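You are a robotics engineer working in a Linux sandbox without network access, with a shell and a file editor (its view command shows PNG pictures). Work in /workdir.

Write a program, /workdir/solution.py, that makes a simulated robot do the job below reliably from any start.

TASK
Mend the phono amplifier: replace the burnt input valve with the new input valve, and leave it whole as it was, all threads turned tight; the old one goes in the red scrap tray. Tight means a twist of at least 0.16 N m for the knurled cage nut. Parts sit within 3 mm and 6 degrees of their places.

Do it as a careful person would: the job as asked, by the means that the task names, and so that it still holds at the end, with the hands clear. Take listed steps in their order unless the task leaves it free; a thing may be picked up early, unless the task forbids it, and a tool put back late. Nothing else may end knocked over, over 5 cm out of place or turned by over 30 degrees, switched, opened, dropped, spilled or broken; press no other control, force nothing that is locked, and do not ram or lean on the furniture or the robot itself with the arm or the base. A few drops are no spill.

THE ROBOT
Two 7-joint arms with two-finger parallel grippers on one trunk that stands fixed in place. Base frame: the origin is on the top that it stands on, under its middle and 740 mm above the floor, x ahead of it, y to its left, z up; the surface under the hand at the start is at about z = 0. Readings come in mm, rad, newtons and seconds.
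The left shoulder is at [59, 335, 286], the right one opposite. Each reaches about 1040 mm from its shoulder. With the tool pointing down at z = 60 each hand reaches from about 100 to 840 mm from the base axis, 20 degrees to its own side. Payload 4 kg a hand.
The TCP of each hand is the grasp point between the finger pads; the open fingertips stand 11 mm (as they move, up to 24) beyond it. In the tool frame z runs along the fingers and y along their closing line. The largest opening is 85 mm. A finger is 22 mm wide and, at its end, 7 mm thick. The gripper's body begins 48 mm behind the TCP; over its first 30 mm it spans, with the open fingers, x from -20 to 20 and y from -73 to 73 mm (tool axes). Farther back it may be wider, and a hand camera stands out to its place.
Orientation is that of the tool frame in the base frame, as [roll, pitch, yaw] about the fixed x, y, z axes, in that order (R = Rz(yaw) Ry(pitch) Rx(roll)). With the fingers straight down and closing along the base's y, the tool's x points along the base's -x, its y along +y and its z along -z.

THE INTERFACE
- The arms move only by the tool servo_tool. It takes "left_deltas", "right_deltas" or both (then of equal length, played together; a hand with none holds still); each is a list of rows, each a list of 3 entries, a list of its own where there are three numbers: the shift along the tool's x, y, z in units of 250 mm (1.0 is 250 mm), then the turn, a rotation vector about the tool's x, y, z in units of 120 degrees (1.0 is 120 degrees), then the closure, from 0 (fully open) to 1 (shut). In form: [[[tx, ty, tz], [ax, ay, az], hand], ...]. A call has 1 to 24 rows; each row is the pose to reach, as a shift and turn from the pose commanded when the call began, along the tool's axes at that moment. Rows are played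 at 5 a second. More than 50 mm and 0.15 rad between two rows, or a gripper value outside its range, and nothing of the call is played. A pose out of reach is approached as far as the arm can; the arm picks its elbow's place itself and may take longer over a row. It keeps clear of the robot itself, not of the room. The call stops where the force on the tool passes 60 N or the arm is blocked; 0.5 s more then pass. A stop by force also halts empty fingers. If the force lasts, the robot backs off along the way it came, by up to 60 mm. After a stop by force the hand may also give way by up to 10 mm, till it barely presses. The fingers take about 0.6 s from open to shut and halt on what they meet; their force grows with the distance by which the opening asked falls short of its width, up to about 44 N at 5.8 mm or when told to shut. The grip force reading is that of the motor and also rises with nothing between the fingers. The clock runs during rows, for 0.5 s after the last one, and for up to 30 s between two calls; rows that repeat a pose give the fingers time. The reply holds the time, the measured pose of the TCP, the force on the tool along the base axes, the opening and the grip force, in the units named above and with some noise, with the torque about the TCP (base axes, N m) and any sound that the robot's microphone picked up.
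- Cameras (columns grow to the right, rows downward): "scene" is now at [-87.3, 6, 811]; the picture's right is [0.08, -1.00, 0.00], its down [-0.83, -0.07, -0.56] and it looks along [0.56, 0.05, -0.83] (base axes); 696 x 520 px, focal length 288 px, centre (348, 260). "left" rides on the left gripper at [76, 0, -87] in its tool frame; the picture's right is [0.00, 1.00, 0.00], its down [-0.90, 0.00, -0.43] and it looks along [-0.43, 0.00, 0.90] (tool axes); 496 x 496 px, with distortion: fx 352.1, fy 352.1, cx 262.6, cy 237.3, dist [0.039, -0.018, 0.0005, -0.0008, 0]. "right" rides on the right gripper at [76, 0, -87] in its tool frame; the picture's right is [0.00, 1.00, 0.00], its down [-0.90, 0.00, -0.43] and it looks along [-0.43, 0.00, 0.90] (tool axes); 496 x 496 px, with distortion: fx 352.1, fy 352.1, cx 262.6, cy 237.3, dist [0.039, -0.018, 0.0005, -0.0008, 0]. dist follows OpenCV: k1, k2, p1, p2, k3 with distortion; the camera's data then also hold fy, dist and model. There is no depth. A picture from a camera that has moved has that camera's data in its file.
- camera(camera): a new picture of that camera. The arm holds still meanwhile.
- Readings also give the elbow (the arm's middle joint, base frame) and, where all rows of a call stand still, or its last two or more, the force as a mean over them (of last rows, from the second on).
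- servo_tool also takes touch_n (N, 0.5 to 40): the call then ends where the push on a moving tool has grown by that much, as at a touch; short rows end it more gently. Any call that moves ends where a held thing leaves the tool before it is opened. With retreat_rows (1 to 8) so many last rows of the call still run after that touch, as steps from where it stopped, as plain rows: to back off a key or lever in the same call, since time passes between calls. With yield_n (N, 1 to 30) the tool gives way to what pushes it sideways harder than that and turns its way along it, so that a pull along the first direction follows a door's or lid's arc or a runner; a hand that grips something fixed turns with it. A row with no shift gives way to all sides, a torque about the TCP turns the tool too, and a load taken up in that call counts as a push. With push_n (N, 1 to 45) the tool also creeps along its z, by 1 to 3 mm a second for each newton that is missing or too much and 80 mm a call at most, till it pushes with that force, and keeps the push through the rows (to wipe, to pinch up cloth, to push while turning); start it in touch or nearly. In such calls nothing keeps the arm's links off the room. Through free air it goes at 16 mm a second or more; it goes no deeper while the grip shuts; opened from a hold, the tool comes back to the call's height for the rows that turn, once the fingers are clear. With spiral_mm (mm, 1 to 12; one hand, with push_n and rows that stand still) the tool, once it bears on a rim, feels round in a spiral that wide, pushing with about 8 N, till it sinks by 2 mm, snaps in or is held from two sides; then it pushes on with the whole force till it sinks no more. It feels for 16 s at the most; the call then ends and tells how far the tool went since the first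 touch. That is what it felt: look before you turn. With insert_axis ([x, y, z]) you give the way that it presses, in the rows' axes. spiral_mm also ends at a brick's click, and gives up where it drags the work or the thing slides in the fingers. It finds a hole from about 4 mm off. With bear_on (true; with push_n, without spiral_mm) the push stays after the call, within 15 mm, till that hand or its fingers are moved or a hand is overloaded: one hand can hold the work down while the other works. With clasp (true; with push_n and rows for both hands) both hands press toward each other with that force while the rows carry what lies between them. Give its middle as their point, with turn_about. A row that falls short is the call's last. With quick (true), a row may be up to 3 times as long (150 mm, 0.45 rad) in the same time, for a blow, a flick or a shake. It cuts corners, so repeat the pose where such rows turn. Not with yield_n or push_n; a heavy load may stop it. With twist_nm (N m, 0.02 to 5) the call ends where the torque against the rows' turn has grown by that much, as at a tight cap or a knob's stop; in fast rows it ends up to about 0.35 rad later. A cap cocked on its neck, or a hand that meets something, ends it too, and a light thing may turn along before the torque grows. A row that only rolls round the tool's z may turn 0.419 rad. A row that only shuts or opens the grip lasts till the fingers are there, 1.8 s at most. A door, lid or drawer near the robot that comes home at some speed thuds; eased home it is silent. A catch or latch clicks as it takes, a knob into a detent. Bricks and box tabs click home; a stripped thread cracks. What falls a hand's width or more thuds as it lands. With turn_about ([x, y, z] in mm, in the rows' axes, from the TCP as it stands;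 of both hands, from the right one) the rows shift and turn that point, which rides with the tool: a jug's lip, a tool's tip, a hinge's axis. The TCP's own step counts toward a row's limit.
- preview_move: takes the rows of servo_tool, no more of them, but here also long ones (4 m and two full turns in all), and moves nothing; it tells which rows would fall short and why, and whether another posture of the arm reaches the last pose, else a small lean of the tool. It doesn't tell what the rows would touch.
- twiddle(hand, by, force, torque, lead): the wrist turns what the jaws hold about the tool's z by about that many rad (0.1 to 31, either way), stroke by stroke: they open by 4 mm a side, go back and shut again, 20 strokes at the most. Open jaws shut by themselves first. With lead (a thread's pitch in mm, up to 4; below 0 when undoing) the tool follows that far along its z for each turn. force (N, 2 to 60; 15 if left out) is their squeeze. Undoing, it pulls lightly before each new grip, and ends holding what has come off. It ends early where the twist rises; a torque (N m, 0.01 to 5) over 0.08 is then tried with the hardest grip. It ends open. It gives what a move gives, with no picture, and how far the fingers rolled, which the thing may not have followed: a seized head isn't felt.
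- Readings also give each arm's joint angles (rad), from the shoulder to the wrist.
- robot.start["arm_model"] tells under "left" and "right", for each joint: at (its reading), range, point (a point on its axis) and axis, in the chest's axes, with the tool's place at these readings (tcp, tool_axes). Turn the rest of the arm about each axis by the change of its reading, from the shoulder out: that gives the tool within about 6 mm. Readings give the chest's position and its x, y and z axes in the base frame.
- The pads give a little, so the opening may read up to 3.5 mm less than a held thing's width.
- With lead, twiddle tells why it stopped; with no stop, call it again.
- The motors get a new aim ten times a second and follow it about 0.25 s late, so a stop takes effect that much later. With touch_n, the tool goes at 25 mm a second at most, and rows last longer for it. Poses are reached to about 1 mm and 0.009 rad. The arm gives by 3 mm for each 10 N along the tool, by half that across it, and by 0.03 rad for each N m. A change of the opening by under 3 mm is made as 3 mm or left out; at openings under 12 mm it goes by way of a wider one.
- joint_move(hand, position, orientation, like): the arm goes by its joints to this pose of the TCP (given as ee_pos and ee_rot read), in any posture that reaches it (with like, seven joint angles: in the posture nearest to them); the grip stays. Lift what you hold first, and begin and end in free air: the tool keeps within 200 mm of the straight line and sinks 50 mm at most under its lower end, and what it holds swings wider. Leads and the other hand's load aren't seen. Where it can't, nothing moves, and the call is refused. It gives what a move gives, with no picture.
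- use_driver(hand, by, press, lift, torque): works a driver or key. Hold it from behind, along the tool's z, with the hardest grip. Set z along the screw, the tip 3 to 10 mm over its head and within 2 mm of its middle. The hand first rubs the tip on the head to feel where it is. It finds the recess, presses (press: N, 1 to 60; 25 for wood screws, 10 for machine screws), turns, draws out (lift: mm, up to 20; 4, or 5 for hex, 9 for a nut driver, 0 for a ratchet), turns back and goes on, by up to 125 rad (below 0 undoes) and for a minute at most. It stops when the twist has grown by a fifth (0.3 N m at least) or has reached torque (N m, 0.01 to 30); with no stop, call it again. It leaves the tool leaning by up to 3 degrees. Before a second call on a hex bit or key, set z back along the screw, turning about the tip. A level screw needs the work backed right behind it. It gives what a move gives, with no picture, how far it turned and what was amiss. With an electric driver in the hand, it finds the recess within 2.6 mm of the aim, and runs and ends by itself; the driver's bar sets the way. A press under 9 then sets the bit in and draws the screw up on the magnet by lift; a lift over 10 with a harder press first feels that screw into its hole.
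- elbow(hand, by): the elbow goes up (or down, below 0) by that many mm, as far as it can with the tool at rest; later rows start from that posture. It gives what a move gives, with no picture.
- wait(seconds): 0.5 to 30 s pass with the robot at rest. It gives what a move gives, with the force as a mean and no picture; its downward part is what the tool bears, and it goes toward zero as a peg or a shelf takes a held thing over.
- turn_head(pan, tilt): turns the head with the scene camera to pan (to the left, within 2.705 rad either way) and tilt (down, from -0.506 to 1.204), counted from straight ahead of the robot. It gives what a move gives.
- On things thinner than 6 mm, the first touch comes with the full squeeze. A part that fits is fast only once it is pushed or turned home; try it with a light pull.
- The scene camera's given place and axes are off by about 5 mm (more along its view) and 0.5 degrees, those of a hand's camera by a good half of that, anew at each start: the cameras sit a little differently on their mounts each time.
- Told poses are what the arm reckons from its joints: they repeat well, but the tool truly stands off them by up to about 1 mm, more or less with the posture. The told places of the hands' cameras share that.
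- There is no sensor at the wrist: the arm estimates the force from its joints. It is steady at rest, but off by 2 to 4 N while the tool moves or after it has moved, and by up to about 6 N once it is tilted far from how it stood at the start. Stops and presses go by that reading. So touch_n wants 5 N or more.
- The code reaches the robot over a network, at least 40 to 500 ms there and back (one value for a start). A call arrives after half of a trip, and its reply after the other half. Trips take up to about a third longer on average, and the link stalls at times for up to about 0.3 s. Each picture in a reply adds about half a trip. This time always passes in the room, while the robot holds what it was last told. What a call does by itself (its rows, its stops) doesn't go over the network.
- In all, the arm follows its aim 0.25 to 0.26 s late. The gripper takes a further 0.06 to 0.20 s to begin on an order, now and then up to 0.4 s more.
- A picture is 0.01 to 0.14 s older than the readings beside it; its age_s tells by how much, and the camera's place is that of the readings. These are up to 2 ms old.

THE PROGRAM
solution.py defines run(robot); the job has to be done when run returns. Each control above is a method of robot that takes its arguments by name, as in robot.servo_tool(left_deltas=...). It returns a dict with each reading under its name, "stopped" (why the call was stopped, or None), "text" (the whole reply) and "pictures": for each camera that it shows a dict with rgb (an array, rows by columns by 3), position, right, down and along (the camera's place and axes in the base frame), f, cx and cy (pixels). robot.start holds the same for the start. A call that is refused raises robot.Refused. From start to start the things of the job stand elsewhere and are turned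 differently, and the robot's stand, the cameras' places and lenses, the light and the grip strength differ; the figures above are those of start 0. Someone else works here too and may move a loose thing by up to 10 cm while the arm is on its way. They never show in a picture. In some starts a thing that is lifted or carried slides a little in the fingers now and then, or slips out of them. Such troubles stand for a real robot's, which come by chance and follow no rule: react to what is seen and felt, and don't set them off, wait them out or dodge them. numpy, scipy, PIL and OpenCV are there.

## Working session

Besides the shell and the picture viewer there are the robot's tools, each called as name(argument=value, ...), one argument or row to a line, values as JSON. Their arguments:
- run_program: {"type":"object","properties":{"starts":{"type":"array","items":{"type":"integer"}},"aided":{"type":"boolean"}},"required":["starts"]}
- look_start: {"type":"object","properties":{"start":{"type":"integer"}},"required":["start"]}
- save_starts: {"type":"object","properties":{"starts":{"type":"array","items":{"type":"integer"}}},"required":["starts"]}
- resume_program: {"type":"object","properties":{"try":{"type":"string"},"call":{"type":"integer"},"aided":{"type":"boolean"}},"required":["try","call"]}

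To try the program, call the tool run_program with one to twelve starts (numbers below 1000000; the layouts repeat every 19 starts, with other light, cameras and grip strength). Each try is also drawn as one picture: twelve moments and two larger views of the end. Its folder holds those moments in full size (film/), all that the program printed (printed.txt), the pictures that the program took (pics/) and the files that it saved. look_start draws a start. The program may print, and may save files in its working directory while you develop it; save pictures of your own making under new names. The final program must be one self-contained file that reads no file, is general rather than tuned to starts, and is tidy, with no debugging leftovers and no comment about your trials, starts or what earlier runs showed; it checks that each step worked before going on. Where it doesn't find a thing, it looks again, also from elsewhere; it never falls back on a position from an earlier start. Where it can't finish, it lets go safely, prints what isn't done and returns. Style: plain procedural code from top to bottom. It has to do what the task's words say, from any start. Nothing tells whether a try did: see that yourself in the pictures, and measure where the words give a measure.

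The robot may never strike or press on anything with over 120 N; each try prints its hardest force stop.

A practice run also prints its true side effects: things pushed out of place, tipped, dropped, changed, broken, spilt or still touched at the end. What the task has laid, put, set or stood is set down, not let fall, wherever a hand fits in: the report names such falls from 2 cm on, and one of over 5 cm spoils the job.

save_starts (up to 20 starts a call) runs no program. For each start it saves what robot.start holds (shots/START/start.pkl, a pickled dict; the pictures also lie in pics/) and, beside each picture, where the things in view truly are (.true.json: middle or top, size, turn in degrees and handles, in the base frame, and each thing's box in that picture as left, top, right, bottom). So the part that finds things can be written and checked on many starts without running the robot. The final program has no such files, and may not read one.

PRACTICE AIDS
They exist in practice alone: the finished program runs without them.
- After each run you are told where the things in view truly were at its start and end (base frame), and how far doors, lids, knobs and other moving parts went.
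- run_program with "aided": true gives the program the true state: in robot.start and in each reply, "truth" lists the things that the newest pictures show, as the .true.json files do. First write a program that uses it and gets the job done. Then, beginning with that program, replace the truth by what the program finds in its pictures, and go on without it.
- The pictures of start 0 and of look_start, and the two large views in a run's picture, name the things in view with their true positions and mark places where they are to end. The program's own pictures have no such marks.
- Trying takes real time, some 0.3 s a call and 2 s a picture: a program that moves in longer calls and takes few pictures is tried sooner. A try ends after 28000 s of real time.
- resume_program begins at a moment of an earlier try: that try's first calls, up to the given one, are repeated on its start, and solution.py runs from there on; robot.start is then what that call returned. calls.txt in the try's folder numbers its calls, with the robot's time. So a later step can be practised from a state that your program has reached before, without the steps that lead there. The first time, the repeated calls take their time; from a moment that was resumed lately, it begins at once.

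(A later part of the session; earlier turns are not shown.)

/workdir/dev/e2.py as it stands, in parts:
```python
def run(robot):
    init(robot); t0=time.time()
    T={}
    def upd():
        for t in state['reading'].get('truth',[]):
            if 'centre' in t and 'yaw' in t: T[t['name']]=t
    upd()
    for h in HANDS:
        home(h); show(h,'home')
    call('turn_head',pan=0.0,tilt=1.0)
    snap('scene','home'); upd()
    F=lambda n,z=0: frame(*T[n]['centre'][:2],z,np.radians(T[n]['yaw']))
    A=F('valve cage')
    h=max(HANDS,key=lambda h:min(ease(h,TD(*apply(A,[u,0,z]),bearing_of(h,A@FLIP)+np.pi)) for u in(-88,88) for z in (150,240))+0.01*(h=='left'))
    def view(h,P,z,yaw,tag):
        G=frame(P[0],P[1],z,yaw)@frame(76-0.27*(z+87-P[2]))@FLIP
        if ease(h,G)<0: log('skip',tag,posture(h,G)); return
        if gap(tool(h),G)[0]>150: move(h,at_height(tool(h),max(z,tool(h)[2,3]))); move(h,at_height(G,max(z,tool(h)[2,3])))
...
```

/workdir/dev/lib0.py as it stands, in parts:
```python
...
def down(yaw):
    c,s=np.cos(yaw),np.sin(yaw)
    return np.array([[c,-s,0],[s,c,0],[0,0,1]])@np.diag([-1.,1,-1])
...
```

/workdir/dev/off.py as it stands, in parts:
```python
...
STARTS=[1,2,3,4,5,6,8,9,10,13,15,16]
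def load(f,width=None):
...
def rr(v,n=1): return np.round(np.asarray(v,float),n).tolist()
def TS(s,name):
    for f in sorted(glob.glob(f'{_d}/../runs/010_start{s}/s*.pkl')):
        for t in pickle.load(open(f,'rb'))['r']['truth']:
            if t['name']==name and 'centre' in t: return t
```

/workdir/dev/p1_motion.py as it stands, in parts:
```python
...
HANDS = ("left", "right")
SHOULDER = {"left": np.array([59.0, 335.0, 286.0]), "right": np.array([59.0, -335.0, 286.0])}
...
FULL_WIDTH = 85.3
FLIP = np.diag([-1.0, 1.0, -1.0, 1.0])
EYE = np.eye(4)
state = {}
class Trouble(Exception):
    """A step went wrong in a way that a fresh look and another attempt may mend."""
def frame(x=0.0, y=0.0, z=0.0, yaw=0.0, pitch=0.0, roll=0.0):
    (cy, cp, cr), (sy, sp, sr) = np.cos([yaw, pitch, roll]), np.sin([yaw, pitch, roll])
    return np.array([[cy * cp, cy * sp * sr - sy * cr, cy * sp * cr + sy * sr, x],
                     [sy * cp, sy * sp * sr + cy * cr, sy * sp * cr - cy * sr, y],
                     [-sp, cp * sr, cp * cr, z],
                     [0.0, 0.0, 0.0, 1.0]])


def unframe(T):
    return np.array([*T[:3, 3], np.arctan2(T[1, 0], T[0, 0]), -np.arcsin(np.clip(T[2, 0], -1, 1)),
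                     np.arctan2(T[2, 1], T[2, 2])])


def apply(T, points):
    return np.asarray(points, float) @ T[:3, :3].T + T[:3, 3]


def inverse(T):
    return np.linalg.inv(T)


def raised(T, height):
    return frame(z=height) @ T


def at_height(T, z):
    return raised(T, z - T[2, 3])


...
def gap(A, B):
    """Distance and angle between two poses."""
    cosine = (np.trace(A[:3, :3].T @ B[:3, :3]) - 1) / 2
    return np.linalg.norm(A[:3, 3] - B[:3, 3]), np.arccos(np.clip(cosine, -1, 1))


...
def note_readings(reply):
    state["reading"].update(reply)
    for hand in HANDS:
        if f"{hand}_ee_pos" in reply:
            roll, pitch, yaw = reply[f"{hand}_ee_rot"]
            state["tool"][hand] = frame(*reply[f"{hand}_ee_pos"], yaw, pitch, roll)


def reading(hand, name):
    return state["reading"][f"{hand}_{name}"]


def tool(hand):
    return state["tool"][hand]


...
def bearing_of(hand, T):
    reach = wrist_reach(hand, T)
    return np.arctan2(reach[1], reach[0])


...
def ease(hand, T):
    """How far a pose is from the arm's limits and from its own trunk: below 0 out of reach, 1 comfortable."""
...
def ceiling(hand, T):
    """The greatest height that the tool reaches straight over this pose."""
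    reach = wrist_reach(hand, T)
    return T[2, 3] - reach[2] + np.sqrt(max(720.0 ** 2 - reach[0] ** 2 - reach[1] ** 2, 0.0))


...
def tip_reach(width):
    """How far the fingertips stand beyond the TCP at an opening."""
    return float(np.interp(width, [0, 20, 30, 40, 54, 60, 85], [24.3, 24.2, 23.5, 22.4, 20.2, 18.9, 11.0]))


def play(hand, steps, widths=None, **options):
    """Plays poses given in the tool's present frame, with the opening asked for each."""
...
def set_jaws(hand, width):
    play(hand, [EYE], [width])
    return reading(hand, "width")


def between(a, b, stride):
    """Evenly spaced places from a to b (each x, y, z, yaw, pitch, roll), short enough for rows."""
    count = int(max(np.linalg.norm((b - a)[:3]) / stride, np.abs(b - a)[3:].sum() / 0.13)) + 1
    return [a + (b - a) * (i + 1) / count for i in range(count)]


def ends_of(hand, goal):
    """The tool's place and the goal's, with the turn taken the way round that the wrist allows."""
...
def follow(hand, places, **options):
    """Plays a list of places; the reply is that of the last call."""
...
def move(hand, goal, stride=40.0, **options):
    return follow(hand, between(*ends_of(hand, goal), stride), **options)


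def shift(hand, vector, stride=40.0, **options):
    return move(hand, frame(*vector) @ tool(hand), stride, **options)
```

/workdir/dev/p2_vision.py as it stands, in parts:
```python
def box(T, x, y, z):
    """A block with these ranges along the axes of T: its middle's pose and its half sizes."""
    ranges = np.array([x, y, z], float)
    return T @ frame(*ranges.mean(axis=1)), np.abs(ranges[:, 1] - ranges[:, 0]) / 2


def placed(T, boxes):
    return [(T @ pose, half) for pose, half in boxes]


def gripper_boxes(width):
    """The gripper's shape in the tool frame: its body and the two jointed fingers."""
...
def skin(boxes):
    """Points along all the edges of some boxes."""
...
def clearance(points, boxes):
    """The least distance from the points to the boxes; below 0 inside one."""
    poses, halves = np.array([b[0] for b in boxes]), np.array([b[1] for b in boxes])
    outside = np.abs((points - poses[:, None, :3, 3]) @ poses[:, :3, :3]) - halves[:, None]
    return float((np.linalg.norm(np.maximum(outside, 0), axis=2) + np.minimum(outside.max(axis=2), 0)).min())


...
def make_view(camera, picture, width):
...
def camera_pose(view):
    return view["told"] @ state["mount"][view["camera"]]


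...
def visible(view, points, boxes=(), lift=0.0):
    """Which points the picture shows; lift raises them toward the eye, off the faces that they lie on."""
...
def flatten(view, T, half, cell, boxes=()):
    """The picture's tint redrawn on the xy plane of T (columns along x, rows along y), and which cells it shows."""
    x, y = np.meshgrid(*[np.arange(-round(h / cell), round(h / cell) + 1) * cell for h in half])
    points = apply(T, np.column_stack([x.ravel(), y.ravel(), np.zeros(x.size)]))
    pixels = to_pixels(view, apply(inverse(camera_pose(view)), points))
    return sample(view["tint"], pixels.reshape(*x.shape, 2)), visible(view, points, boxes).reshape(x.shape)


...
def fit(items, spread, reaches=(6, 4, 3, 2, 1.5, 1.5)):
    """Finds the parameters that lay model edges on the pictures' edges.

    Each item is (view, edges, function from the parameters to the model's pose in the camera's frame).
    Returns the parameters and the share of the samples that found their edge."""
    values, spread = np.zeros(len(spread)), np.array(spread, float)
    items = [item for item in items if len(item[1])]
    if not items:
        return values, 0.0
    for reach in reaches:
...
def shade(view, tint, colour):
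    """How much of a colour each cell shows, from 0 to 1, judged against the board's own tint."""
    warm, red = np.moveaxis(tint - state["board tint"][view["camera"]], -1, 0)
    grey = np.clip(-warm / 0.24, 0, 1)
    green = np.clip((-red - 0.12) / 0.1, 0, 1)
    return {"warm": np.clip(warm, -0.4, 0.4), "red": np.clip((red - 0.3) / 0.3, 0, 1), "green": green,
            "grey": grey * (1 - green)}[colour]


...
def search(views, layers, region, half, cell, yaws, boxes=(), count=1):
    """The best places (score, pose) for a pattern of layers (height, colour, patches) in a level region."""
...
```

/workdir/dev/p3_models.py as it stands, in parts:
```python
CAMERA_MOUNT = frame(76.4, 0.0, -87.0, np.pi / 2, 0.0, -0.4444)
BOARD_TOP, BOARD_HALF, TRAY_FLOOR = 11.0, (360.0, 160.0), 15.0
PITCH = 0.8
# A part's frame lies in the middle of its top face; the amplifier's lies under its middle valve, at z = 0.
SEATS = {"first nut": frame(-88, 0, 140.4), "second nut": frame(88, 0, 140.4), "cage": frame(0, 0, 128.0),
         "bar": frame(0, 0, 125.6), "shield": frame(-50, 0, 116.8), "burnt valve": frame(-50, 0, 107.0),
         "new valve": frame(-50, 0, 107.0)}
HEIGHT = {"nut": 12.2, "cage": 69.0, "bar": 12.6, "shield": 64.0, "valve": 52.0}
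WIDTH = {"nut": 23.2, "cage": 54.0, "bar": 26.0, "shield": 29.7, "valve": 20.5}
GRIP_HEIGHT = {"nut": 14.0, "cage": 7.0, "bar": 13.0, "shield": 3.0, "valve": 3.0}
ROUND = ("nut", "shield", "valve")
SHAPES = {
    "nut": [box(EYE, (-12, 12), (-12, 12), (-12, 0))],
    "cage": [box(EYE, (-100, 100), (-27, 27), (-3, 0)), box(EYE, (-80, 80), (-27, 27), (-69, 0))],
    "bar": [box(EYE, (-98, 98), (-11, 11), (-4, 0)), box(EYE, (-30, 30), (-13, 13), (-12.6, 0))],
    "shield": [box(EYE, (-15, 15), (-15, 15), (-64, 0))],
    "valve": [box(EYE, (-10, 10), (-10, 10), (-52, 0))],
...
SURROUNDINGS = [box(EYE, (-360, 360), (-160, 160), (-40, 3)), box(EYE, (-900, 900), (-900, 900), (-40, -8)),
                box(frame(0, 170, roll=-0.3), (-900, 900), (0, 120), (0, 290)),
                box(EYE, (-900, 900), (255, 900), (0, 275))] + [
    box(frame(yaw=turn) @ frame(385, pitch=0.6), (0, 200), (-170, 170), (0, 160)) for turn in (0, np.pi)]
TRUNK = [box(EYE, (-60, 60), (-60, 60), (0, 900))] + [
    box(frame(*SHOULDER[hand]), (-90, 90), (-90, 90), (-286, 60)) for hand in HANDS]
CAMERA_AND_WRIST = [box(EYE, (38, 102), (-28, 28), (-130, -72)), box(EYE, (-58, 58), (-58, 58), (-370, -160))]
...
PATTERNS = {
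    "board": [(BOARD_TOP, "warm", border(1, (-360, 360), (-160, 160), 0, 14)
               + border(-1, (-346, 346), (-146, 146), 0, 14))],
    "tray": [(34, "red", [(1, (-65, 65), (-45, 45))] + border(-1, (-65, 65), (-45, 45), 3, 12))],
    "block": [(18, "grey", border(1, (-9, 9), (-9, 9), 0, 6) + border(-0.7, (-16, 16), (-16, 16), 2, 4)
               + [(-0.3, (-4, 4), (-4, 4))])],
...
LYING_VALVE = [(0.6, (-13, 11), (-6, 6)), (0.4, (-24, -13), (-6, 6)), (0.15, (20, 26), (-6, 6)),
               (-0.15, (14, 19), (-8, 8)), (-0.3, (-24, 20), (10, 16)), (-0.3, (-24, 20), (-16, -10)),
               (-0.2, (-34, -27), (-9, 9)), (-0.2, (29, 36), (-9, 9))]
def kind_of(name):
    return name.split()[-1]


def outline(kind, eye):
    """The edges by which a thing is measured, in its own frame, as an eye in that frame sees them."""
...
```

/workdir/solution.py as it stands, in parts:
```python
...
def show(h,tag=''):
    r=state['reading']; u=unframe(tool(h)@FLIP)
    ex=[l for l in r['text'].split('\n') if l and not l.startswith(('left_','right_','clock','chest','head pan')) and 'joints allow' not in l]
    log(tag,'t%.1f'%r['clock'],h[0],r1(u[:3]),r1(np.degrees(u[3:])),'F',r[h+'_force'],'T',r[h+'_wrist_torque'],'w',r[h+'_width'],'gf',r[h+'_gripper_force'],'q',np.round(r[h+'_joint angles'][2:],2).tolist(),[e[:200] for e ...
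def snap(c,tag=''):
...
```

```bash
cd /workdir/dev; cat >> p3_models.py <<'E'
def laid(kind):
    """A round part's frame when it lies along x, top end first, in a level frame on the ground under its middle."""
    return frame(-HEIGHT[kind] / 2, 0, WIDTH[kind] / 2, pitch=-np.pi / 2)


def is_lying(pose):
    return pose[2, 2] < 0.5


def top_grips(kind):
    """Tool poses, in the part's frame, that take an upright part from above."""
    headings = np.arange(24) * np.pi / 12 if kind in ROUND else (0, np.pi)
    return [frame(z=GRIP_HEIGHT[kind], yaw=heading) @ FLIP for heading in headings]


def side_grip(kind, heading, lean):
    """The tool pose, in the part's frame, that takes a lying part by its middle."""
    tips = frame(-9 * np.sin(lean) * np.cos(heading), 0, 2.0 + 11 * abs(np.sin(lean)), heading, lean)
    return inverse(laid(kind)) @ tips @ frame(z=tip_reach(WIDTH[kind])) @ FLIP


E
cat > p4_world.py <<'E'
HOVER = 55.0
MAP_CELL = 2.0


def bodies(without=()):
    """The boxes of everything known to be on the bench."""
    return [shape for name, pose in state["poses"].items() if name not in without
            for shape in placed(pose, SHAPES[kind_of(name)])]


def obstacles(without=()):
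    return bodies(without) + state["surroundings"] + TRUNK


def hand_points(width):
    width = round(width)
    if width not in state["skins"]:
        state["skins"][width] = skin(gripper_boxes(width) + CAMERA_AND_WRIST)
    return state["skins"][width]


def load_boxes(hand):
    """The boxes of the part that a hand holds, in its tool frame."""
    held = state["held"]
    return placed(inverse(held["grip"]), SHAPES[kind_of(held["name"])]) if held and held["hand"] == hand else []


def best_option(options, room_of):
    """Of (merit, option) pairs, the option with the most merit plus room; room counts from 0 up to 1."""
    top, chosen = -np.inf, None
    for merit, option in sorted(options, key=lambda pair: -pair[0]):
        if merit + 1 <= top:
            break
        room = room_of(option)
        if room >= 0 and merit + min(room, 1) > top:
            top, chosen = merit + min(room, 1), option
    return chosen


def travel(hand, goal):
    """Goes to a pose by the lowest way that keeps the hand and its load clear of everything."""
    a, b = ends_of(hand, goal)
    points, boxes = hand_points(max(reading(hand, "width"), state["asked"][hand])), obstacles()
    if load_boxes(hand):
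        points = np.vstack([points, skin(load_boxes(hand))])
    direct, ways = [a] + between(a, b, 30), []
    for height in [0, *np.arange(max(a[2], b[2]), 440, 20)]:
        way = [np.array([*p[:2], max(p[2], min(height, ceiling(hand, frame(*p) @ FLIP))), *p[3:]]) for p in direct]
        ways.append((min(clearance(apply(frame(*p) @ FLIP, points), boxes) for p in way), way))
        if ways[-1][0] > 18:
            break
    most = max(room for room, _ in ways)
    way = next(way for room, way in ways if room > min(18, most - 2))
    stride = 30 if load_boxes(hand) else 42
    places = between(a, way[0], stride) + [way[0]] if way[0][2] > a[2] + 1 else []
    for p, q in zip(way, way[1:]):
        places += between(p, q, 42)
    if way[-1][2] > b[2] + 1:
        places += [way[-1]] + between(way[-1], b, stride)
    reply = follow(hand, places)
    if not reply["stopped"] and (gap(tool(hand), goal)[0] > 3 or gap(tool(hand), goal)[1] > 0.02):
        reply = move(hand, goal)
    if reply["stopped"] or gap(tool(hand), goal)[0] > 6:
        raise Trouble(f"the {hand} hand didn't get where it was sent ({reply['stopped']})")


def rest_pose(hand):
    side = 1 if hand == "left" else -1
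    return frame(290, 590 * side, 400, np.pi + 0.84 * side) @ FLIP


def retire(hand):
    if gap(tool(hand), rest_pose(hand))[0] > 30:
        travel(hand, rest_pose(hand))


def take_over(hand):
    """Makes a hand the working one and gets the other out of its way."""
    retire(HANDS[1 - HANDS.index(hand)])
    state["hand"] = hand


def look(camera):
    picture = call("camera", camera=camera)["pictures"][camera]
    if camera == "scene":
        return {**make_view(camera, picture, 0), "load": []}
    view = make_view(camera, picture, reading(camera, "width"))
    state["tool"][camera] = view["told"] @ inverse(CAMERA_MOUNT)
    return {**view, "load": placed(tool(camera), load_boxes(camera))}


def viewpoint(hand, target, distance, roll=0.0):
    """A reachable pose that shows a place from about that distance, near a wrist angle; None if there is none."""
    home = bearing_of(hand, frame(*target) @ FLIP) + np.pi
    options = []
    for lean in np.arange(0, 0.8, 0.1):
        for turn in (0, -0.4, 0.4, -0.8, 0.8):
            pose = frame(*target, home, lean) @ frame(yaw=roll + turn) @ frame(76 - 0.27 * distance, 0, distance - 87)
            if ease(hand, pose @ FLIP) > 0.1:
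                options.append((min(ease(hand, pose @ FLIP), 0.4) - lean - abs(turn) / 2, pose @ FLIP))
    boxes = obstacles()
    return best_option(options, lambda pose: (clearance(apply(pose, hand_points(85)), boxes) - 15) / 15)


def look_from(hand, target, distance, roll=0.0):
    """A list with one view of the target, or an empty one if the hand can't get there."""
    pose = viewpoint(hand, target, distance, roll)
    if pose is None:
        return []
    take_over(hand)
    if not state["held"]:
        state["asked"][hand] = FULL_WIDTH
    travel(hand, pose)
    return [look(hand)]


def edges_seen(view, kind, pose, boxes):
    edges = outline(kind, apply(inverse(pose), camera_pose(view)[:3, 3]))
    return edges[visible(view, apply(pose, edges[:, :3]), boxes, 6.0)]


def measure(views, name, guess, leeway=4.0, height_leeway=0.3):
    """A thing's pose near a guess, and the share of its edges that were found."""
    kind = kind_of(name)
    boxes = bodies(() if kind in ("amp", "socket") else (name,))
    items = [(view, edges_seen(view, kind, guess, boxes + view["load"]),
              lambda p, view=view: inverse(camera_pose(view)) @ guess @ frame(*p)) for view in views]
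    if sum(len(edges) for _, edges, _ in items) < 25:
        return guess, 0.0
    turn_leeway = 1e-6 if kind in ROUND + ("socket",) else leeway / 80
    reaches = [r for r in (14, 10, 6, 4) if r <= 2.5 * leeway] + [3, 2, 1.5, 1.5]
    values, quality = fit(items, (leeway, leeway, height_leeway, turn_leeway), reaches)
    return guess @ frame(*values), quality


def place_amp(pose):
    state["poses"]["amp"] = at_height(pose, 0)
    for name in state["seated"]:
        state["poses"][name] = seat(name)


def seat(name):
    return state["poses"]["amp"] @ SEATS[name]


def track_amp(views, leeway=3.0):
    pose, quality = measure(views, "amp", state["poses"]["amp"], leeway)
    if quality > 0.55:
        place_amp(pose)
    return quality > 0.55


def note_board_tint(views):
    tints = [flatten(view, at_height(state["board"], BOARD_TOP), BOARD_HALF, 5, bodies()) for view in views]
    state["board tint"][views[0]["camera"]] = np.median(np.vstack([tint[shown] for tint, shown in tints]), axis=0)


def place_board(pose):
    """Notes the board, turned so that its y axis points to the robot's side, where tall things may stand."""
    state["board"] = at_height(pose, 0) @ frame(yaw=np.pi * (pose[:2, 1] @ pose[:2, 3] > 0))
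    state["surroundings"] = placed(state["board"], SURROUNDINGS)


def find_on_board(views, name, cell, least):
    """Searches the whole board for the amplifier or the tray."""
    yaws = np.radians(np.arange(0, 360 if name == "amp" else 180, 3))
    boxes = [shape for view in views for shape in view["load"]]
    score, pose = search(views, PATTERNS[name], state["board"], (420, 240), cell, yaws, boxes)[0]
    if score < least:
        raise Trouble(f"the {name} isn't to be seen")
    return pose


def overview(pan, tilt):
    """Finds the board, the tray and the amplifier roughly with the head's camera."""
    for hand in HANDS:
        retire(hand)
    call("turn_head", pan=pan, tilt=tilt)
    view, region = look("scene"), frame(450)
    tint, shown = flatten(view, at_height(region, BOARD_TOP), (300, 300), 5)
    state["board tint"]["scene"] = np.median(tint[shown], axis=0)
    score, board = search([view], PATTERNS["board"], region, (450, 600), 5, np.radians(np.arange(0, 180, 1.5)))[0]
    if score < 0.12:
        raise Trouble("the work board isn't to be seen")
    place_board(board)
    note_board_tint([view])
    state["poses"]["tray"] = find_on_board([view], "tray", 4, 0.4)
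    place_amp(find_on_board([view], "amp", 4, 0.4))


def calibrate(hand):
    """Works out how a hand's camera truly sits, from views of the closed amplifier from several sides."""
    centre = apply(state["poses"]["amp"], (0, 15, 110))
    views = look_from(hand, centre, 290)
    if not views:
        return
    note_board_tint(views)
    place_amp(find_on_board(views, "amp", 3, 0.4))
    for distance, roll in ((0, 0), (200, -1.9), (185, 0.0), (200, 1.9)):
        views += look_from(hand, apply(state["poses"]["amp"], (0, 10, 120)), distance, roll) if distance else []
        for reaches in ((16, 12, 8, 5, 3), (3, 2, 1.5, 1.5)):
            amp, mount, items = state["poses"]["amp"], state["mount"][hand], []
            for view in views:
                for name in ("amp", "cage", "first nut", "second nut"):
                    def pose_of(p, view=view, name=name):
                        play_on_studs = frame(p[9], p[10]) if name == "cage" else EYE
                        return (inverse(view["told"] @ mount @ frame(*p[:6])) @ amp @ frame(p[6], p[7], 0, p[8])
                                @ SEATS.get(name, EYE) @ play_on_studs)
                    items.append((view, edges_seen(view, kind_of(name), state["poses"][name], bodies()), pose_of))
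            values, quality = fit(items, (3, 3, 4, 0.005, 0.005, 0.005, 8, 8, 0.06, 0.5, 0.5), reaches)
            state["mount"][hand] = mount @ frame(*values[:6])
            place_amp(amp @ frame(values[6], values[7], 0, values[8]))
    if quality < 0.6:
        state["mount"][hand] = EYE
        raise Trouble(f"the {hand} camera's views of the amplifier don't agree")
    if len(views) > 2:
        state["hands"].append(hand)


def hands_by_preference():
    if state["held"]:
        return [state["held"]["hand"]]
    return sorted(state["hands"], key=lambda hand: hand != state["hand"])


def view_of(target, distance, roll=0.0):
    for hand in hands_by_preference():
        views = look_from(hand, target, distance, roll)
        if views:
            return views
    return []


def survey(roll=0.0):
    """Looks the whole board over from above and notes what stands where; returns the views."""
    targets = [apply(state["board"], (u, -25, BOARD_TOP)) for u in (-260, -85, 85, 260)]
    if np.linalg.norm(targets[0] - tool(state["hand"])[:3, 3]) > np.linalg.norm(targets[-1] - tool(state["hand"])[:3, 3]):
        targets.reverse()
    views = [view for target in targets for view in view_of(target, 380, roll)]
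    if not views:
        raise Trouble("no hand can look at the board")
    if not track_amp(views):
        place_amp(find_on_board(views, "amp", 3, 0.4))
        if not track_amp(views, 8.0):
            raise Trouble("the amplifier's outline isn't clear")
    state["poses"]["tray"] = at_height(measure(views, "tray", find_on_board(views, "tray", 3, 0.4))[0], 0)
    place_board(measure(views, "board", measure(views, "board", state["board"], 15.0)[0])[0])
    state["poses"] = {name: pose for name, pose in state["poses"].items() if kind_of(name) != "block"}
    boxes = bodies() + [shape for view in views for shape in view["load"]]
    for i, (score, pose) in enumerate(search(views, PATTERNS["block"], state["board"], BOARD_HALF, 1.5, [0.0], boxes, 8)):
        if score > 0.55:
            state["poses"][f"{i} block"] = pose
    bare = False
    for view in views:
        tint, shown = flatten(view, at_height(state["board"], BOARD_TOP), BOARD_HALF, MAP_CELL, boxes)
        bare = bare | (shown & (sum(shade(view, tint, colour) for colour in ("grey", "green", "red")) < 0.45))
    state["bare"] = ndimage.distance_transform_edt(np.pad(bare[1:-1, 1:-1], 1)) * MAP_CELL
    return views


def ground_under(point):
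    u, v, _ = np.abs(apply(inverse(state["board"]), point))
    return BOARD_TOP if u < BOARD_HALF[0] and v < BOARD_HALF[1] else 0.0


def match_lying_valve(views, name, centre, ground, reach, yaws):
    """The best (score, pose) of a valve that lies on that ground near a place."""
    score, pose = search(views, [(ground + WIDTH["valve"] / 2, "grey", LYING_VALVE)], frame(*centre[:2]),
                         (reach + 38, reach + 38), 0.8, yaws, bodies((name,)))[0]
    return score, at_height(pose, ground) @ laid("valve")


def inspect_valve(name, centre):
    """Looks closely, from two sides, at a place where a valve may lie; notes its pose if it does."""
    views = view_of(centre, 210, -0.9) + view_of(centre, 210, 0.9)
    if not views:
        return False
    yaws = np.radians(np.arange(0, 360, 4))
    score, pose = max((match_lying_valve(views, name, centre, ground, 20, yaws) for ground in (BOARD_TOP, 0.0)),
                      key=lambda match: match[0])
    if score > 0.5:
        state["poses"][name] = pose
    return score > 0.5


def find_part(name):
    """Searches the bench for a loose part, from other sides too if need be."""
    state["poses"].pop(name, None)
    for roll in (0.0, 1.2, -1.2):
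        views = survey(roll)
        layers = [(BOARD_TOP + WIDTH["valve"] / 2, "grey", LYING_VALVE)]
        for score, pose in search(views, layers, state["board"], (430, 230), 2, np.radians(np.arange(0, 360, 10)),
                                  bodies(), 3):
            if score > 0.25 and inspect_valve(name, at_height(pose, 20)[:3, 3]):
                return
    raise Trouble(f"the {name} isn't to be seen")


def spot_part(hand, name):
    """Checks and refines a part's pose from just above it."""
    views, pose = [look(hand)], state["poses"][name]
    if name in state["seated"]:
        if not track_amp(views):
            return False
        if kind_of(name) == "valve":
            return True
        pose = seat(name)
    if is_lying(pose):
        level = unframe(pose @ inverse(laid("valve")))
        score, pose = match_lying_valve(views, name, level, level[2], 8, level[3] + np.radians(np.arange(-20, 21, 2)))
        found = score > 0.45
    else:
        pose, quality = measure(views, name, pose)
        found = quality > 0.5 or kind_of(name) == "valve"
    if found:
        state["poses"][name] = pose
    return found


def is_holding(hand, name):
    return abs(reading(hand, "width") - WIDTH[kind_of(name)]) < 3.0 and reading(hand, "gripper_force") > 8


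def check_load(hand):
    """Measures how the held part sits in the fingers; returns the view."""
    held = state["held"]
    if not is_holding(hand, held["name"]):
        raise Trouble(f"the {held['name']} has left the fingers")
    view, kind, pads = look(hand), kind_of(held["name"]), frame(z=15)
    if kind == "valve":
        return view
    part = inverse(pads) @ inverse(held["grip"])
    to_camera = inverse(camera_pose(view)) @ tool(hand) @ pads
    edges = edges_seen(view, kind, tool(hand) @ inverse(held["grip"]), [])
    values, quality = fit([(view, edges, lambda p: to_camera @ frame(*p) @ part)],
                          (3, 0.3, 2, 1e-6 if kind in ROUND else 0.01, 0.05, 0.004), (10, 6, 4, 3, 2, 1.5, 1.5))
    if quality > 0.5:
        held["grip"] = inverse(pads @ frame(*values) @ part)
    return view


def reach_merit(hand, pose):
    return min(ease(hand, pose), ease(hand, pose @ frame(z=-HOVER)))


def opening_for(name, pose, others):
    """The widest useful opening that leaves room round the fingers at a pose, and that room."""
    options = []
    for extra in (16, 10, 6):
        width = WIDTH[kind_of(name)] + extra
        options.append((width, min(clearance(apply(pose @ frame(z=-back), hand_points(width)), others)
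                                   for back in (0, 25, HOVER))))
        if options[-1][1] > 3:
            break
    return max(options, key=lambda option: option[1] + option[0] / 10)


def choose_grip(name, grips, targets=(), least_room=-3.0):
    """The hand and grip that suit a part's place best, and one of the targets (cost, pose) if there are any."""
    pose, others, options = state["poses"][name], obstacles((name,)), []
    for hand in state["hands"]:
        for grip in grips:
            merit = reach_merit(hand, pose @ grip)
            onward = [(min(merit, reach) - cost) for cost, target in targets
                      if (reach := reach_merit(hand, target @ grip)) > 0] if targets else [merit]
            if merit > 0 and onward:
                options.append((max(onward) + 0.6 * (hand == state["hand"]), (hand, grip)))
    return best_option(options, lambda option: (opening_for(name, pose @ option[1], others)[1] - least_room) / 12)


def choose_spot(name, hand, grip, rest, next_hand, next_grips):
    """A bare place on the board for a part, from which it can be fetched again; rest is its pose over that place."""
    kind = kind_of(name)
    body = skin(placed(rest, SHAPES[kind]))
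    saved = [shape for other, spot in state["spots"].items() if other != name for shape in spot["body"]]
    fetching = [shape for other, spot in state["spots"].items() if other != name for shape in spot["hand"]]
    others, things = obstacles((name,)) + saved, bodies((name,)) + saved + fetching
    grid = np.array([(u, v) for u in range(-340, 341, 20) for v in range(-140, 141, 14)], float)
    options = []
    for yaw in np.arange(0, 2 * np.pi, np.pi / (6 if kind in ROUND else 12)):
        cells = np.round((grid[:, None] + apply(frame(yaw=yaw), body)[:, :2] + BOARD_HALF) / MAP_CELL).astype(int)
        margins = state["bare"][np.clip(cells[..., 1], 0, state["bare"].shape[0] - 1),
                                np.clip(cells[..., 0], 0, state["bare"].shape[1] - 1)].min(axis=1)
        for (u, v), margin in zip(grid[margins > 8], margins[margins > 8]):
            pose = state["board"] @ frame(u, v, BOARD_TOP, yaw) @ rest
            merit = reach_merit(hand, pose @ grip)
            if merit > 0.05:
                fetch = max((pose @ g for g in next_grips), key=lambda T: ease(next_hand, T))
                merit = min(merit, reach_merit(next_hand, fetch), 0.8)
                if merit > 0.05:
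                    options.append((merit + min(margin, 30) / 60 - gap(pose, seat(name))[0] / 500, (pose, fetch)))
    points = hand_points(WIDTH[kind] + 16)

    def room_of(option):
        room = clearance(apply(option[0] @ inverse(rest), body), things) - 8
        if room >= 0:
            room = min(room, *(clearance(apply(T @ frame(z=-back), points), others) - 4
                               for T in (option[0] @ grip, option[1]) for back in (0, HOVER)))
        return room / 5

    choice = best_option(options, room_of)
    if choice is None:
        return None
    state["spots"][name] = {"body": placed(choice[0], SHAPES[kind]),
                            "hand": placed(choice[1], gripper_boxes(WIDTH[kind] + 16) + CAMERA_AND_WRIST)}
    return choice[0]


def upright(kind):
    return frame(z=HEIGHT[kind])


def set_places_aside():
    """Keeps room on the board for the large parts before the small ones are put down."""
    for name in ("cage", "bar", "shield"):
        choice = choose_grip(name, top_grips(kind_of(name))[::12 if name == "shield" else 1], least_room=-50)
        if choice:
            choose_spot(name, *choice, upright(name), choice[0], [choice[1]])


E
cat > p5_job.py <<'E'
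def descend(hand, goal, beyond=0.0):
    """Goes down to a pose, slowly at the end, until it touches; returns how far above the pose it ended."""
    a, b = ends_of(hand, goal)
    over, near, under = (b + [0, 0, dz, 0, 0, 0] for dz in (a[2] - b[2], min(7.0, a[2] - b[2]), -beyond))
    follow(hand, between(a, over, 5) + between(over, near, 20) + between(near, under, 1.6), touch_n=6)
    return tool(hand)[2, 3] - goal[2, 3]


def grasp(name, hand, grip):
    """Takes hold of a part where it is seen to be."""
    kind = kind_of(name)
    take_over(hand)
    state["asked"][hand], _ = opening_for(name, state["poses"][name] @ grip, obstacles((name,)))
    travel(hand, state["poses"][name] @ grip @ frame(z=-HOVER))
    if not spot_part(hand, name):
        state["missing"].add("amp" if name in state["seated"] else name)
        raise Trouble(f"the {name} isn't where it was")
    goal = state["poses"][name] @ grip
    a, over = ends_of(hand, goal @ frame(z=-HOVER + 10))
    end = over + np.append(goal[:3, 3] - over[:3], np.zeros(3))
    if follow(hand, between(a, over, 20) + between(over, end, 20), touch_n=9)["stopped"]:
        if gap(tool(hand), goal)[0] > 3.5:
            state["missing"].add("amp" if name in state["seated"] else name)
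            raise Trouble(f"the fingers met something on the way to the {name}")
    look(hand)
    in_hand = inverse(tool(hand)) @ state["poses"][name]
    in_hand[1, 3] = (inverse(grip))[1, 3]
    set_jaws(hand, WIDTH[kind] - 6.5)
    if not is_holding(hand, name):
        state["missing"].add("amp" if name in state["seated"] else name)
        raise Trouble(f"the fingers didn't close on the {name}")
    return inverse(in_hand)


def lift(name, hand, grip, slowly):
    """Raises a gripped part, the first bit slowly."""
    state["held"] = {"name": name, "hand": hand, "grip": grip}
    state["seated"].discard(name)
    state["poses"].pop(name)
    state["spots"].pop(name, None)
    a, b = ends_of(hand, raised(tool(hand), slowly))
    follow(hand, between(a, b, 2.5) + between(b, b + [0, 0, 20, 0, 0, 0], 10))
    check_load(hand)


def release(hand, pose):
    """Lets go of the held part, notes where it is left and backs the hand off."""
    name = state["held"]["name"]
    width, _ = opening_for(name, tool(hand), obstacles())
    set_jaws(hand, width)
    state["held"], state["poses"][name] = None, pose
    move(hand, tool(hand) @ frame(z=-HOVER), 15)


def set_down(pose):
    """Carries the held part to a pose on a level surface and leaves it there."""
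    held = state["held"]
    hand = held["hand"]
    travel(hand, raised(pose @ held["grip"], 25))
    check_load(hand)
    short = descend(hand, pose @ held["grip"], 6)
    if short > 4 or not is_holding(hand, held["name"]):
        raise Trouble(f"the {held['name']} didn't come down on its place")
    shift(hand, (0, 0, 1.0))
    release(hand, pose)


def put_aside(rest, next_hand, next_grips):
    held = state["held"]
    pose = choose_spot(held["name"], held["hand"], held["grip"], rest, next_hand, next_grips)
    if pose is None:
        raise Trouble(f"there is no room for the {held['name']}")
    set_down(pose)


def amp_hand(name):
    """The hand that reaches a part's seat best."""
    return max(state["hands"], key=lambda hand: max(reach_merit(hand, seat(name) @ grip) for grip in
                                                    top_grips(kind_of(name))) + 0.3 * (hand == state["hand"]))


def stand_up(name):
    """Stands a lying round part on its foot, laying it down elsewhere first if the slanted grip doesn't fit."""
    kind = kind_of(name)
    slanted = [side_grip(kind, np.pi, lean) for lean in (0.87, 0.78, 0.96)]
    for _ in range(3):
        choice = choose_grip(name, slanted, least_room=4)
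        if choice:
            lift(name, choice[0], grasp(name, *choice), 5)
            put_aside(upright(kind), amp_hand(name), top_grips(kind)[::4])
            return
        choice = choose_grip(name, [side_grip(kind, heading, lean) for heading in (0, np.pi) for lean in (0, -0.3, 0.3)])
        if not choice:
            raise Trouble(f"no hand can get at the {name}")
        lift(name, choice[0], grasp(name, *choice), 5)
        put_aside(laid(kind), choice[0], slanted[:1])
    raise Trouble(f"the {name} can't be stood up")


def stroke(hand, turn, **options):
    """Grips the nut, turns it (anticlockwise above 0), lets go and turns back, following the thread."""
    count = int(abs(turn) / 0.41) + 1
    rolls = [frame(yaw=-turn * i / count) for i in range(count + 1)]
    shut, opened = WIDTH["nut"] - 6.5, WIDTH["nut"] + 9
    rise = frame(z=-turn * PITCH / (2 * np.pi))
    steps = rolls + [rolls[-1]] + rolls[-2::-1] + [rise]
    return play(hand, steps, [shut] * (count + 1) + [opened] * (count + 2), **options)


def nut_grip(name, pose, hand, roll):
    heading = bearing_of(hand, pose @ FLIP) + np.pi + roll
    return frame(z=GRIP_HEIGHT["nut"], yaw=heading - unframe(pose)[3]) @ FLIP


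def unscrew(name):
    hand = amp_hand(name)
    grip = grasp(name, hand, nut_grip(name, seat(name), hand, -1.9))
    for _ in range(8):
        if stroke(hand, 3.8)["stopped"]:
            raise Trouble(f"the {name} doesn't turn")
    for _ in range(3):
        if "come off" in call("twiddle", hand=hand, by=-20, lead=-PITCH, force=30)["text"]:
            state["asked"][hand] = WIDTH["nut"] - 6.5
            lift(name, hand, frame(z=GRIP_HEIGHT["nut"]) @ FLIP, 8)
            return
    raise Trouble(f"the {name} doesn't come off")


def take_off(name):
    kind = kind_of(name)
    if kind == "nut":
        unscrew(name)
    else:
        choice = choose_grip(name, top_grips(kind))
        if not choice:
            raise Trouble(f"no hand can get at the {name}")
        lift(name, choice[0], grasp(name, *choice), 15)


def remove(name):
    take_off(name)
    put_aside(upright(kind_of(name)), state["hand"], [state["held"]["grip"]])


def scrap(name):
    """Lays the held valve in the tray, leaning so that it settles on its side."""
    take_off(name)
    held, options = state["held"], []
    hand = held["hand"]
    for yaw in np.arange(0, 2 * np.pi, np.pi / 12):
        for lean in (0.75, 0.55):
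            foot = state["poses"]["tray"] @ frame(yaw=yaw) @ frame(-26, 0, TRAY_FLOOR + 6 * np.sin(lean), pitch=lean)
            goal = foot @ frame(z=HEIGHT["valve"] + GRIP_HEIGHT["valve"]) @ FLIP
            if reach_merit(hand, goal) > 0:
                options.append((reach_merit(hand, goal) + lean + 0.2 * abs(np.cos(yaw)), goal))
    goal = best_option(options, lambda T: (clearance(apply(T, hand_points(36)), obstacles()) - 3) / 8)
    if goal is None:
        raise Trouble("the tray is out of reach")
    set_down(goal @ inverse(held["grip"]))
    look(hand)
    state["poses"].pop(name)


def seat_options(name):
    """A part's seat, and with a cost its turned forms that fit as well."""
    kind = kind_of(name)
    turns = np.arange(24) * np.pi / 12 if kind in ROUND else (0, np.pi)
    return [(0.0 if turn == 0 or kind in ("valve", "nut") else 1.0, seat(name) @ frame(yaw=turn)) for turn in turns]


def refit(name):
    kind = kind_of(name)
    if kind == "nut":
        hand = amp_hand(name)
        choice = choose_grip(name, top_grips(kind), seat_options(name))
    else:
        choice = choose_grip(name, top_grips(kind), seat_options(name))
    if not choice:
        raise Trouble(f"no hand can take the {name} to its place")
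    hand = choice[0]
    lift(name, hand, grasp(name, *choice), 5)
    held = state["held"]
    if kind == "nut":
        turned = nut_grip(name, seat(name), hand, 1.9) @ inverse(held["grip"])
        turn = frame(yaw=unframe(turned)[3])
    else:
        others, points = obstacles(), hand_points(WIDTH[kind] + 10)
        target = best_option([(reach_merit(hand, pose @ held["grip"]) - cost, pose) for cost, pose in seat_options(name)
                              if reach_merit(hand, pose @ held["grip"]) > 0],
                             lambda pose: (clearance(apply(pose @ held["grip"], points), others) + 1) / 12)
        turn = inverse(seat(name)) @ target
    for height in {"valve": (55, 14), "shield": (70,), "bar": (45, 20), "cage": (90, 20), "nut": (40, 16)}[kind]:
        goal = raised(seat(name) @ turn @ held["grip"], height)
        if gap(tool(hand), goal)[0] > 80 or height > 30:
            travel(hand, goal)
        else:
            descend(hand, goal)
        view = check_load(hand)
        track_amp([view], 1.5)
        if kind == "valve" and height > 30:
            pose, quality = measure([view], "socket", state["poses"]["amp"], 1.5)
            if quality > 0.5:
                place_amp(pose)
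    goal = seat(name) @ turn @ held["grip"]
    short = descend(hand, goal, 3)
    if kind in ("valve", "shield"):
        play(hand, [EYE] * 5, push_n=25, spiral_mm=3)
    elif short > (7 if kind == "nut" else 3):
        play(hand, [EYE] * 5, push_n=8, spiral_mm=3)
    check_load(hand)
    if kind == "nut":
        stroke(hand, -3.8, push_n=6)
        look(hand)
        for _ in range(6):
            if stroke(hand, -3.8, twist_nm=0.15)["stopped"]:
                break
        for _ in range(3):
            if "stopped" in call("twiddle", hand=hand, by=31, lead=PITCH, force=15, torque=0.24)["text"]:
                break
    state["seated"].add(name)
    release(hand, seat(name))
    spot_part(hand, name)


def run(robot):
    state.update(robot=robot, reading={}, tool={}, skins={}, poses={}, spots={}, held=None, hands=[], hand="left",
                 seated=set(SEATS) - {"new valve"}, missing=set(), mount={name: EYE for name in HANDS + ("scene",)},
                 surroundings=[box(EYE, (-900, 1200), (-900, 900), (0, 300))], asked={hand: FULL_WIDTH for hand in HANDS})
    state["board tint"] = {}
    note_readings(robot.start)
    overview(0.0, 1.0)
    distance = {hand: gap(frame(*SHOULDER[hand]), state["poses"]["tray"])[0] for hand in HANDS}
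    for hand in sorted(HANDS, key=lambda hand: -abs(distance[hand] - 520)):
        calibrate(hand)
    find_part("new valve")
    set_places_aside()
    stand_up("new valve")
    for name in ("first nut", "second nut", "cage", "bar", "shield"):
        remove(name)
    scrap("burnt valve")
    for name in ("new valve", "shield", "bar", "cage", "first nut", "second nut"):
        refit(name)
    for hand in HANDS:
        retire(hand)
E
cat > hooks.py <<'E'


# ---------------- development hooks ----------------
import pickle, time, traceback, copy, sys
_LOG=open('log.txt','w'); _N={'call':0,'depth':0,'truth':{}}
def _r(v,n=1): return np.round(np.asarray(v,float),n).tolist()
def _P(T):
    u=unframe(T); return '%s%s'%(_r(u[:3]),_r(np.degrees(u[3:])))
def _f(v):
    if isinstance(v,np.ndarray): return (_P(v@FLIP)+'^' if v[2,2]<-0.2 else _P(v)) if v.shape==(4,4) else str(_r(v,3 if v.size>3 else 1))
    if isinstance(v,dict): return 'view' if 'told' in v else '{}'
    if isinstance(v,(list,tuple)): return '('+','.join(_f(x) for x in v[:4])+(',..' if len(v)>4 else '')+')'
    if isinstance(v,float): return '%.2f'%v
    return str(v)[:40]
def log(*a): print(' '*_N['depth']+' '.join(str(x) for x in a),file=_LOG,flush=True)
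_call=call
def call(control,**k):
    r=_call(control,**k); _N['call']+=1
    for t in r.get('truth',[]):
        if 'centre' in t: _N['truth'].setdefault(t['name'],[])
    for n in {t['name'] for t in r.get('truth',[]) if 'centre' in t}: _N['truth'][n]=[t for t in r['truth'] if t['name']==n and 'centre' in t]
    if control=='camera':
        pickle.dump({k_:v for k_,v in state.items() if k_ not in('robot','skins','reading','bare')}|{'width':{h:reading(h,'width') for h in HANDS},'truth':r.get('truth'),'camera':k['camera']},open('st%04d.pkl'%_N['call'],'wb'))
        log('#%d'%_N['call'],'camera',k['camera'])
    else:
        h=k.get('hand') or ('left' if 'left_deltas' in k else 'right')
        ex=[l[:230] for l in r['text'].split('\n') if l and not l.startswith(('left_','right_','clock','chest','head pan')) and 'joints allow' not in l]
        log('#%d'%_N['call'],'t%.0f'%r['clock'],control[:5],h[0],len(k.get(h+'_deltas',[])),{a:b for a,b in k.items() if 'deltas' not in a and a!='hand'} or '',_P(tool(h)@FLIP),'F',r[h+'_force'],'Tz',r[h+'_wrist_torque'][2],'w',r[h+'_width'],'g',r[h+'_gripper_force'],'q',_r(r[h+'_joint angles'][2::2]),ex or '')
    return r
def _wrap(name,pre=True):
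    f=globals()[name]
    def g(*a,**k):
        if pre: log('>',name,*[_f(x) for x in a]); _N['depth']+=1
        t=time.process_time()
        try: r=f(*a,**k)
        except Trouble as e: log('!! Trouble',e); raise
        finally:
            if pre: _N['depth']-=1
        dt=time.process_time()-t
        if not pre: log('=',name,*[_f(x) for x in a if isinstance(x,str)],_f(r),'cpu%.1f'%dt if dt>1 else '')
        elif r is not None and name!='check_load' and name!='survey': log('<',name,_f(r))
        if name=='check_load' and state['held']: log('  in hand',_P(inverse(state['held']['grip']@FLIP)))
        return r
    globals()[name]=g
for _n in 'overview calibrate survey find_part inspect_valve spot_part check_load grasp lift release set_down stand_up unscrew remove scrap refit descend recover final_check press_home screw_on'.split():
    if _n in globals(): _wrap(_n)
for _n in 'measure search choose_grip choose_spot fit'.split(): _wrap(_n,False)
_run=run
def run(robot):
    try: _run(robot)
    except Exception as e:
        log(traceback.format_exc()); print('EXC',repr(e)[:200])
    log('mounts',{h:_P(m) for h,m in state['mount'].items()})
E
cat > build.sh <<'E'
#!/bin/bash
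cd /workdir/dev; cat p1_motion.py p2_vision.py p3_models.py p4_world.py p5_job.py > ../solution.py; [ "$1" = final ] || cat hooks.py >> ../solution.py; python -m py_compile ../solution.py
E
chmod +x build.sh; ./build.sh
cat > t9.py <<'E'
from off import *
import time
cal={s:(h,M,A) for s,h,M,A in pickle.load(open('cal2.pkl','rb'))}
def err(P,t,sym=360,off=0):
    return rr(P[:2,3]-t['centre'][:2],1)+[round(float(np.degrees(unframe(P)[3])-t['yaw']+off+sym/2)%sym-sym/2,1)]
import off
for s in STARTS:
    state.update(reading={},tool={},skins={},poses={},spots={},held=None,hands=['left','right'],hand='left',seated=set(SEATS)-{'new valve'},missing=set(),mount={k:EYE for k in('scene','left','right')},asked={}); state['board tint']={}
    h=cal[s][0]; state['mount'][h]=cal[s][1]; state['hand']=h; state['tool']={k:rest_pose(k) for k in HANDS}
    L=lambda pat:[{**load(f),'load':[]} for f in sorted(glob.glob(f'../runs/010_start{s}/s*_{pat}.png'))]
    off.call=lambda *a,**k:None; off.look=lambda c:L('home')[0]
    overview(0,1); o=[s,'amp',err(state['poses']['amp'],TS(s,'valve cage'))]
    V=L('amphigh'); note_board_tint(V); sc,P=search(V,PATTERNS['amp'],state['board'],(420,240),3,np.radians(np.arange(0,360,3)))[0]; o+=['%.2f'%sc,err(P,TS(s,'valve cage'))]
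    place_amp(cal[s][2]); Q=[[v] for v in L('survey')+V]+[[]]*4; off.view_of=lambda *a:Q.pop(0)
    V=survey(); o+=['tray',err(state['poses']['tray'],TS(s,'scrap tray'),180),'board',err(state['board'],TS(s,'beige work board'),180),'blocks',[rr(apply(inverse(state['board']),p[:3,3])[:2],0) for n,p in state['poses'].items() if 'block' in n]]
    t=TS(s,'new input valve')
    c=search(V,[(21,'grey',LYING_VALVE)],state['board'],(430,230),2,np.radians(np.arange(0,360,10)),bodies(),3); o+=['\n   ']+['%.2f@%.0f'%(a,np.linalg.norm(P[:2,3]-t['centre'][:2])) for a,P in c]
    V=L('valve')
    if V:
        if V[0]['camera']!=h: note_board_tint(V)
        for g in(11,0):
            sc,P=match_lying_valve(V,'new valve',np.array(t['centre']),g,20,np.radians(np.arange(0,360,4))); G=P@inverse(laid('valve'))
            fl=match_lying_valve(V,'new valve',np.array(t['centre']),g,20,unframe(G)[3]+np.radians(np.arange(160,200,4)))[0]
            o+=[g,'%.2f/%.2f'%(sc,fl),err(G,t,360,-90)]
    t0=time.time(); set_places_aside(); o+=[{n:rr(apply(inverse(state['board']),sp['body'][0][0][:3,3])[:2],0) for n,sp in state['spots'].items()},'%.1fs'%(time.time()-t0)]
    print(*o)
E
python t9.py
```

```text
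1 amp [-5.8, 12.4, 0.5] 0.89 [0.3, 1.6, 0.5] tray [-0.5, -0.7, -0.5] board [-1.3, 0.3, -0.2] blocks [[-229.0, -105.0], [-169.0, -105.0], [170.0, -105.0], [230.0, -105.0]] 
    0.81@2 0.28@365 0.28@165 11 0.95/0.82 [-1.6, 0.8, -3.0] 0 0.87/0.77 [-3.2, 1.6, 1.0] {'cage': [-200.0, 28.0], 'bar': [-100.0, 112.0], 'shield': [-120.0, -98.0]} 1.9s
2 amp [-3.2, -2.9, 1.0] 0.86 [1.0, -1.5, 1.0] tray [0.0, -0.1, -0.1] board [0.3, -0.6, -0.4] blocks [[-229.0, -105.0], [170.0, -105.0], [230.0, -105.0], [-171.0, -105.0]] 
    0.80@1 0.29@358 0.25@341 11 0.87/0.82 [-0.8, -1.6, 1.0] 0 0.83/0.77 [-2.4, -0.8, 1.0] {'cage': [40.0, 14.0], 'bar': [-20.0, -126.0], 'shield': [-280.0, -56.0]} 2.2s
3 amp [-9.0, 8.0, -2.0] 0.89 [2.0, 0.0, 1.0] tray [-0.3, -0.1, -0.0] board [0.2, -3.2, 0.2] blocks [[174.0, -105.0], [234.0, -105.0]] 
    0.82@279 0.81@1 0.25@260 11 0.83/0.81 [0.8, 0.8, -2.0] 0 0.77/0.75 [-1.6, -0.8, -2.0] {'cage': [180.0, 112.0], 'bar': [-20.0, -126.0], 'shield': [100.0, -98.0]} 0.9s
4 amp [-10.1, 11.1, 0.0] 0.89 [0.5, 0.5, 0.0] tray [-0.2, 1.0, 0.4] board [-1.7, 1.8, 0.4] blocks [[-231.0, -105.0], [-171.0, -105.0], [228.0, -105.0], [168.0, -105.0]] 
    0.77@3 0.30@378 0.29@331 11 0.81/0.76 [-0.8, -0.0, 0.0] 0 0.77/0.74 [-0.8, -1.6, -4.0] {'cage': [60.0, -28.0], 'bar': [-300.0, 14.0], 'shield': [-240.0, -42.0]} 1.8s
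5 amp [-7.7, 11.8, -1.0] 0.88 [-0.6, -1.0, -1.0] tray [-1.9, 0.8, 0.5] board [-1.9, 1.0, 0.2] blocks [[171.0, -105.0], [230.0, -105.0], [-230.0, -105.0], [-170.0, -105.0]] 
    0.73@4 0.70@482 0.18@312 11 0.86/0.78 [-1.6, 1.6, 2.0] 0 0.78/0.71 [-4.0, 0.8, 2.0] {'cage': [0.0, -14.0], 'bar': [60.0, 98.0], 'shield': [-80.0, 112.0]} 2.0s
6 amp [-15.5, 7.3, 0.0] 0.83 [1.4, -2.6, 0.0] tray [-0.6, -1.3, 0.6] board [-0.5, -0.7, 0.4] blocks [[-171.0, -105.0], [-230.0, -105.0], [229.0, -105.0], [170.0, -105.0]] 
    0.80@2 0.37@327 0.27@528 11 0.80/0.79 [-4.8, 1.6, -2.0] 0 0.78/0.74 [-4.0, -1.6, 2.0] {'cage': [-220.0, 28.0], 'bar': [-20.0, 98.0], 'shield': [-180.0, -42.0]} 1.8s
8 amp [5.3, -2.1, -1.5] 0.86 [0.3, -1.5, -1.5] tray [-1.1, 0.4, -0.2] board [-0.3, -1.5, 0.4] blocks [[-168.0, -104.0], [231.0, -104.0], [-228.0, -104.0], [171.0, -104.0]] 
    0.73@8 0.36@508 0.26@401 11 0.75/0.74 [-8.8, -8.0, -3.0] 0 0.69/0.69 [-11.2, -9.6, 1.0] {'cage': [0.0, 0.0], 'bar': [60.0, 112.0], 'shield': [-100.0, -84.0]} 2.7s
9 amp [-22.4, -2.7, 0.5] 0.88 [1.5, -2.1, 0.5] tray [-0.1, -0.9, -0.8] board [0.3, -5.0, -0.7] blocks [[-166.0, -105.0], [174.0, -105.0], [234.0, -105.0]] 
    0.70@4 0.32@322 0.29@417 11 0.80/0.78 [-4.8, -0.8, -2.0] 0 0.76/0.72 [-4.8, -2.4, -2.0] {'cage': [120.0, -14.0], 'bar': [60.0, 98.0], 'shield': [-180.0, 84.0]} 1.1s
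10 amp [-18.9, 8.3, 1.5] 0.92 [-4.6, 1.6, 1.5] tray [0.6, 0.7, 0.2] board [1.3, -2.3, 0.2] blocks [[-226.0, -105.0], [174.0, -105.0], [234.0, -105.0]] 
    0.65@2 0.61@390 0.41@414 11 0.80/0.80 [-5.6, -5.6, -2.0] 0 0.73/0.73 [-5.6, -3.2, 2.0] {'cage': [140.0, 28.0], 'bar': [40.0, -126.0], 'shield': [-100.0, 112.0]} 1.0s
13 amp [-5.5, -7.1, -1.0] 0.83 [2.9, -1.4, -1.0] tray [1.9, 1.0, 0.2] board [0.3, 0.3, -0.1] blocks [[-231.0, -105.0], [229.0, -105.0], [-171.0, -105.0], [170.0, -105.0]] 
    0.79@2 0.40@261 0.34@344 11 0.81/0.77 [1.6, 0.8, -2.0] 0 0.73/0.69 [2.4, -2.4, -2.0] {'cage': [-260.0, 28.0], 'bar': [100.0, 0.0], 'shield': [-180.0, -42.0]} 1.8s
15 amp [-7.5, 1.8, -1.5] 0.83 [-1.8, 0.5, -1.5] tray [-0.7, 0.1, 0.3] board [0.5, -0.4, 0.5] blocks [[-169.0, -104.0], [-229.0, -102.0], [170.0, -104.0], [230.0, -104.0]] 
    0.58@6 0.31@418 0.27@614 11 0.70/0.64 [-2.4, 4.0, 179.0] 0 0.66/0.60 [-4.0, 2.4, -177.0] {'cage': [120.0, -14.0], 'bar': [80.0, 112.0], 'shield': [-200.0, 56.0]} 1.7s
16 amp [-17.2, 17.2, 1.5] 0.84 [-0.5, -1.5, -1.5] tray [-24.6, -23.3, 65.3] board [0.5, 1.4, 0.1] blocks [[-233.0, -105.0], [-172.0, -105.0], [168.0, -105.0]] 
    0.80@1 0.78@44 0.34@378 {'cage': [-40.0, 98.0], 'bar': [120.0, 42.0], 'shield': [-200.0, -42.0]} 1.7s
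```

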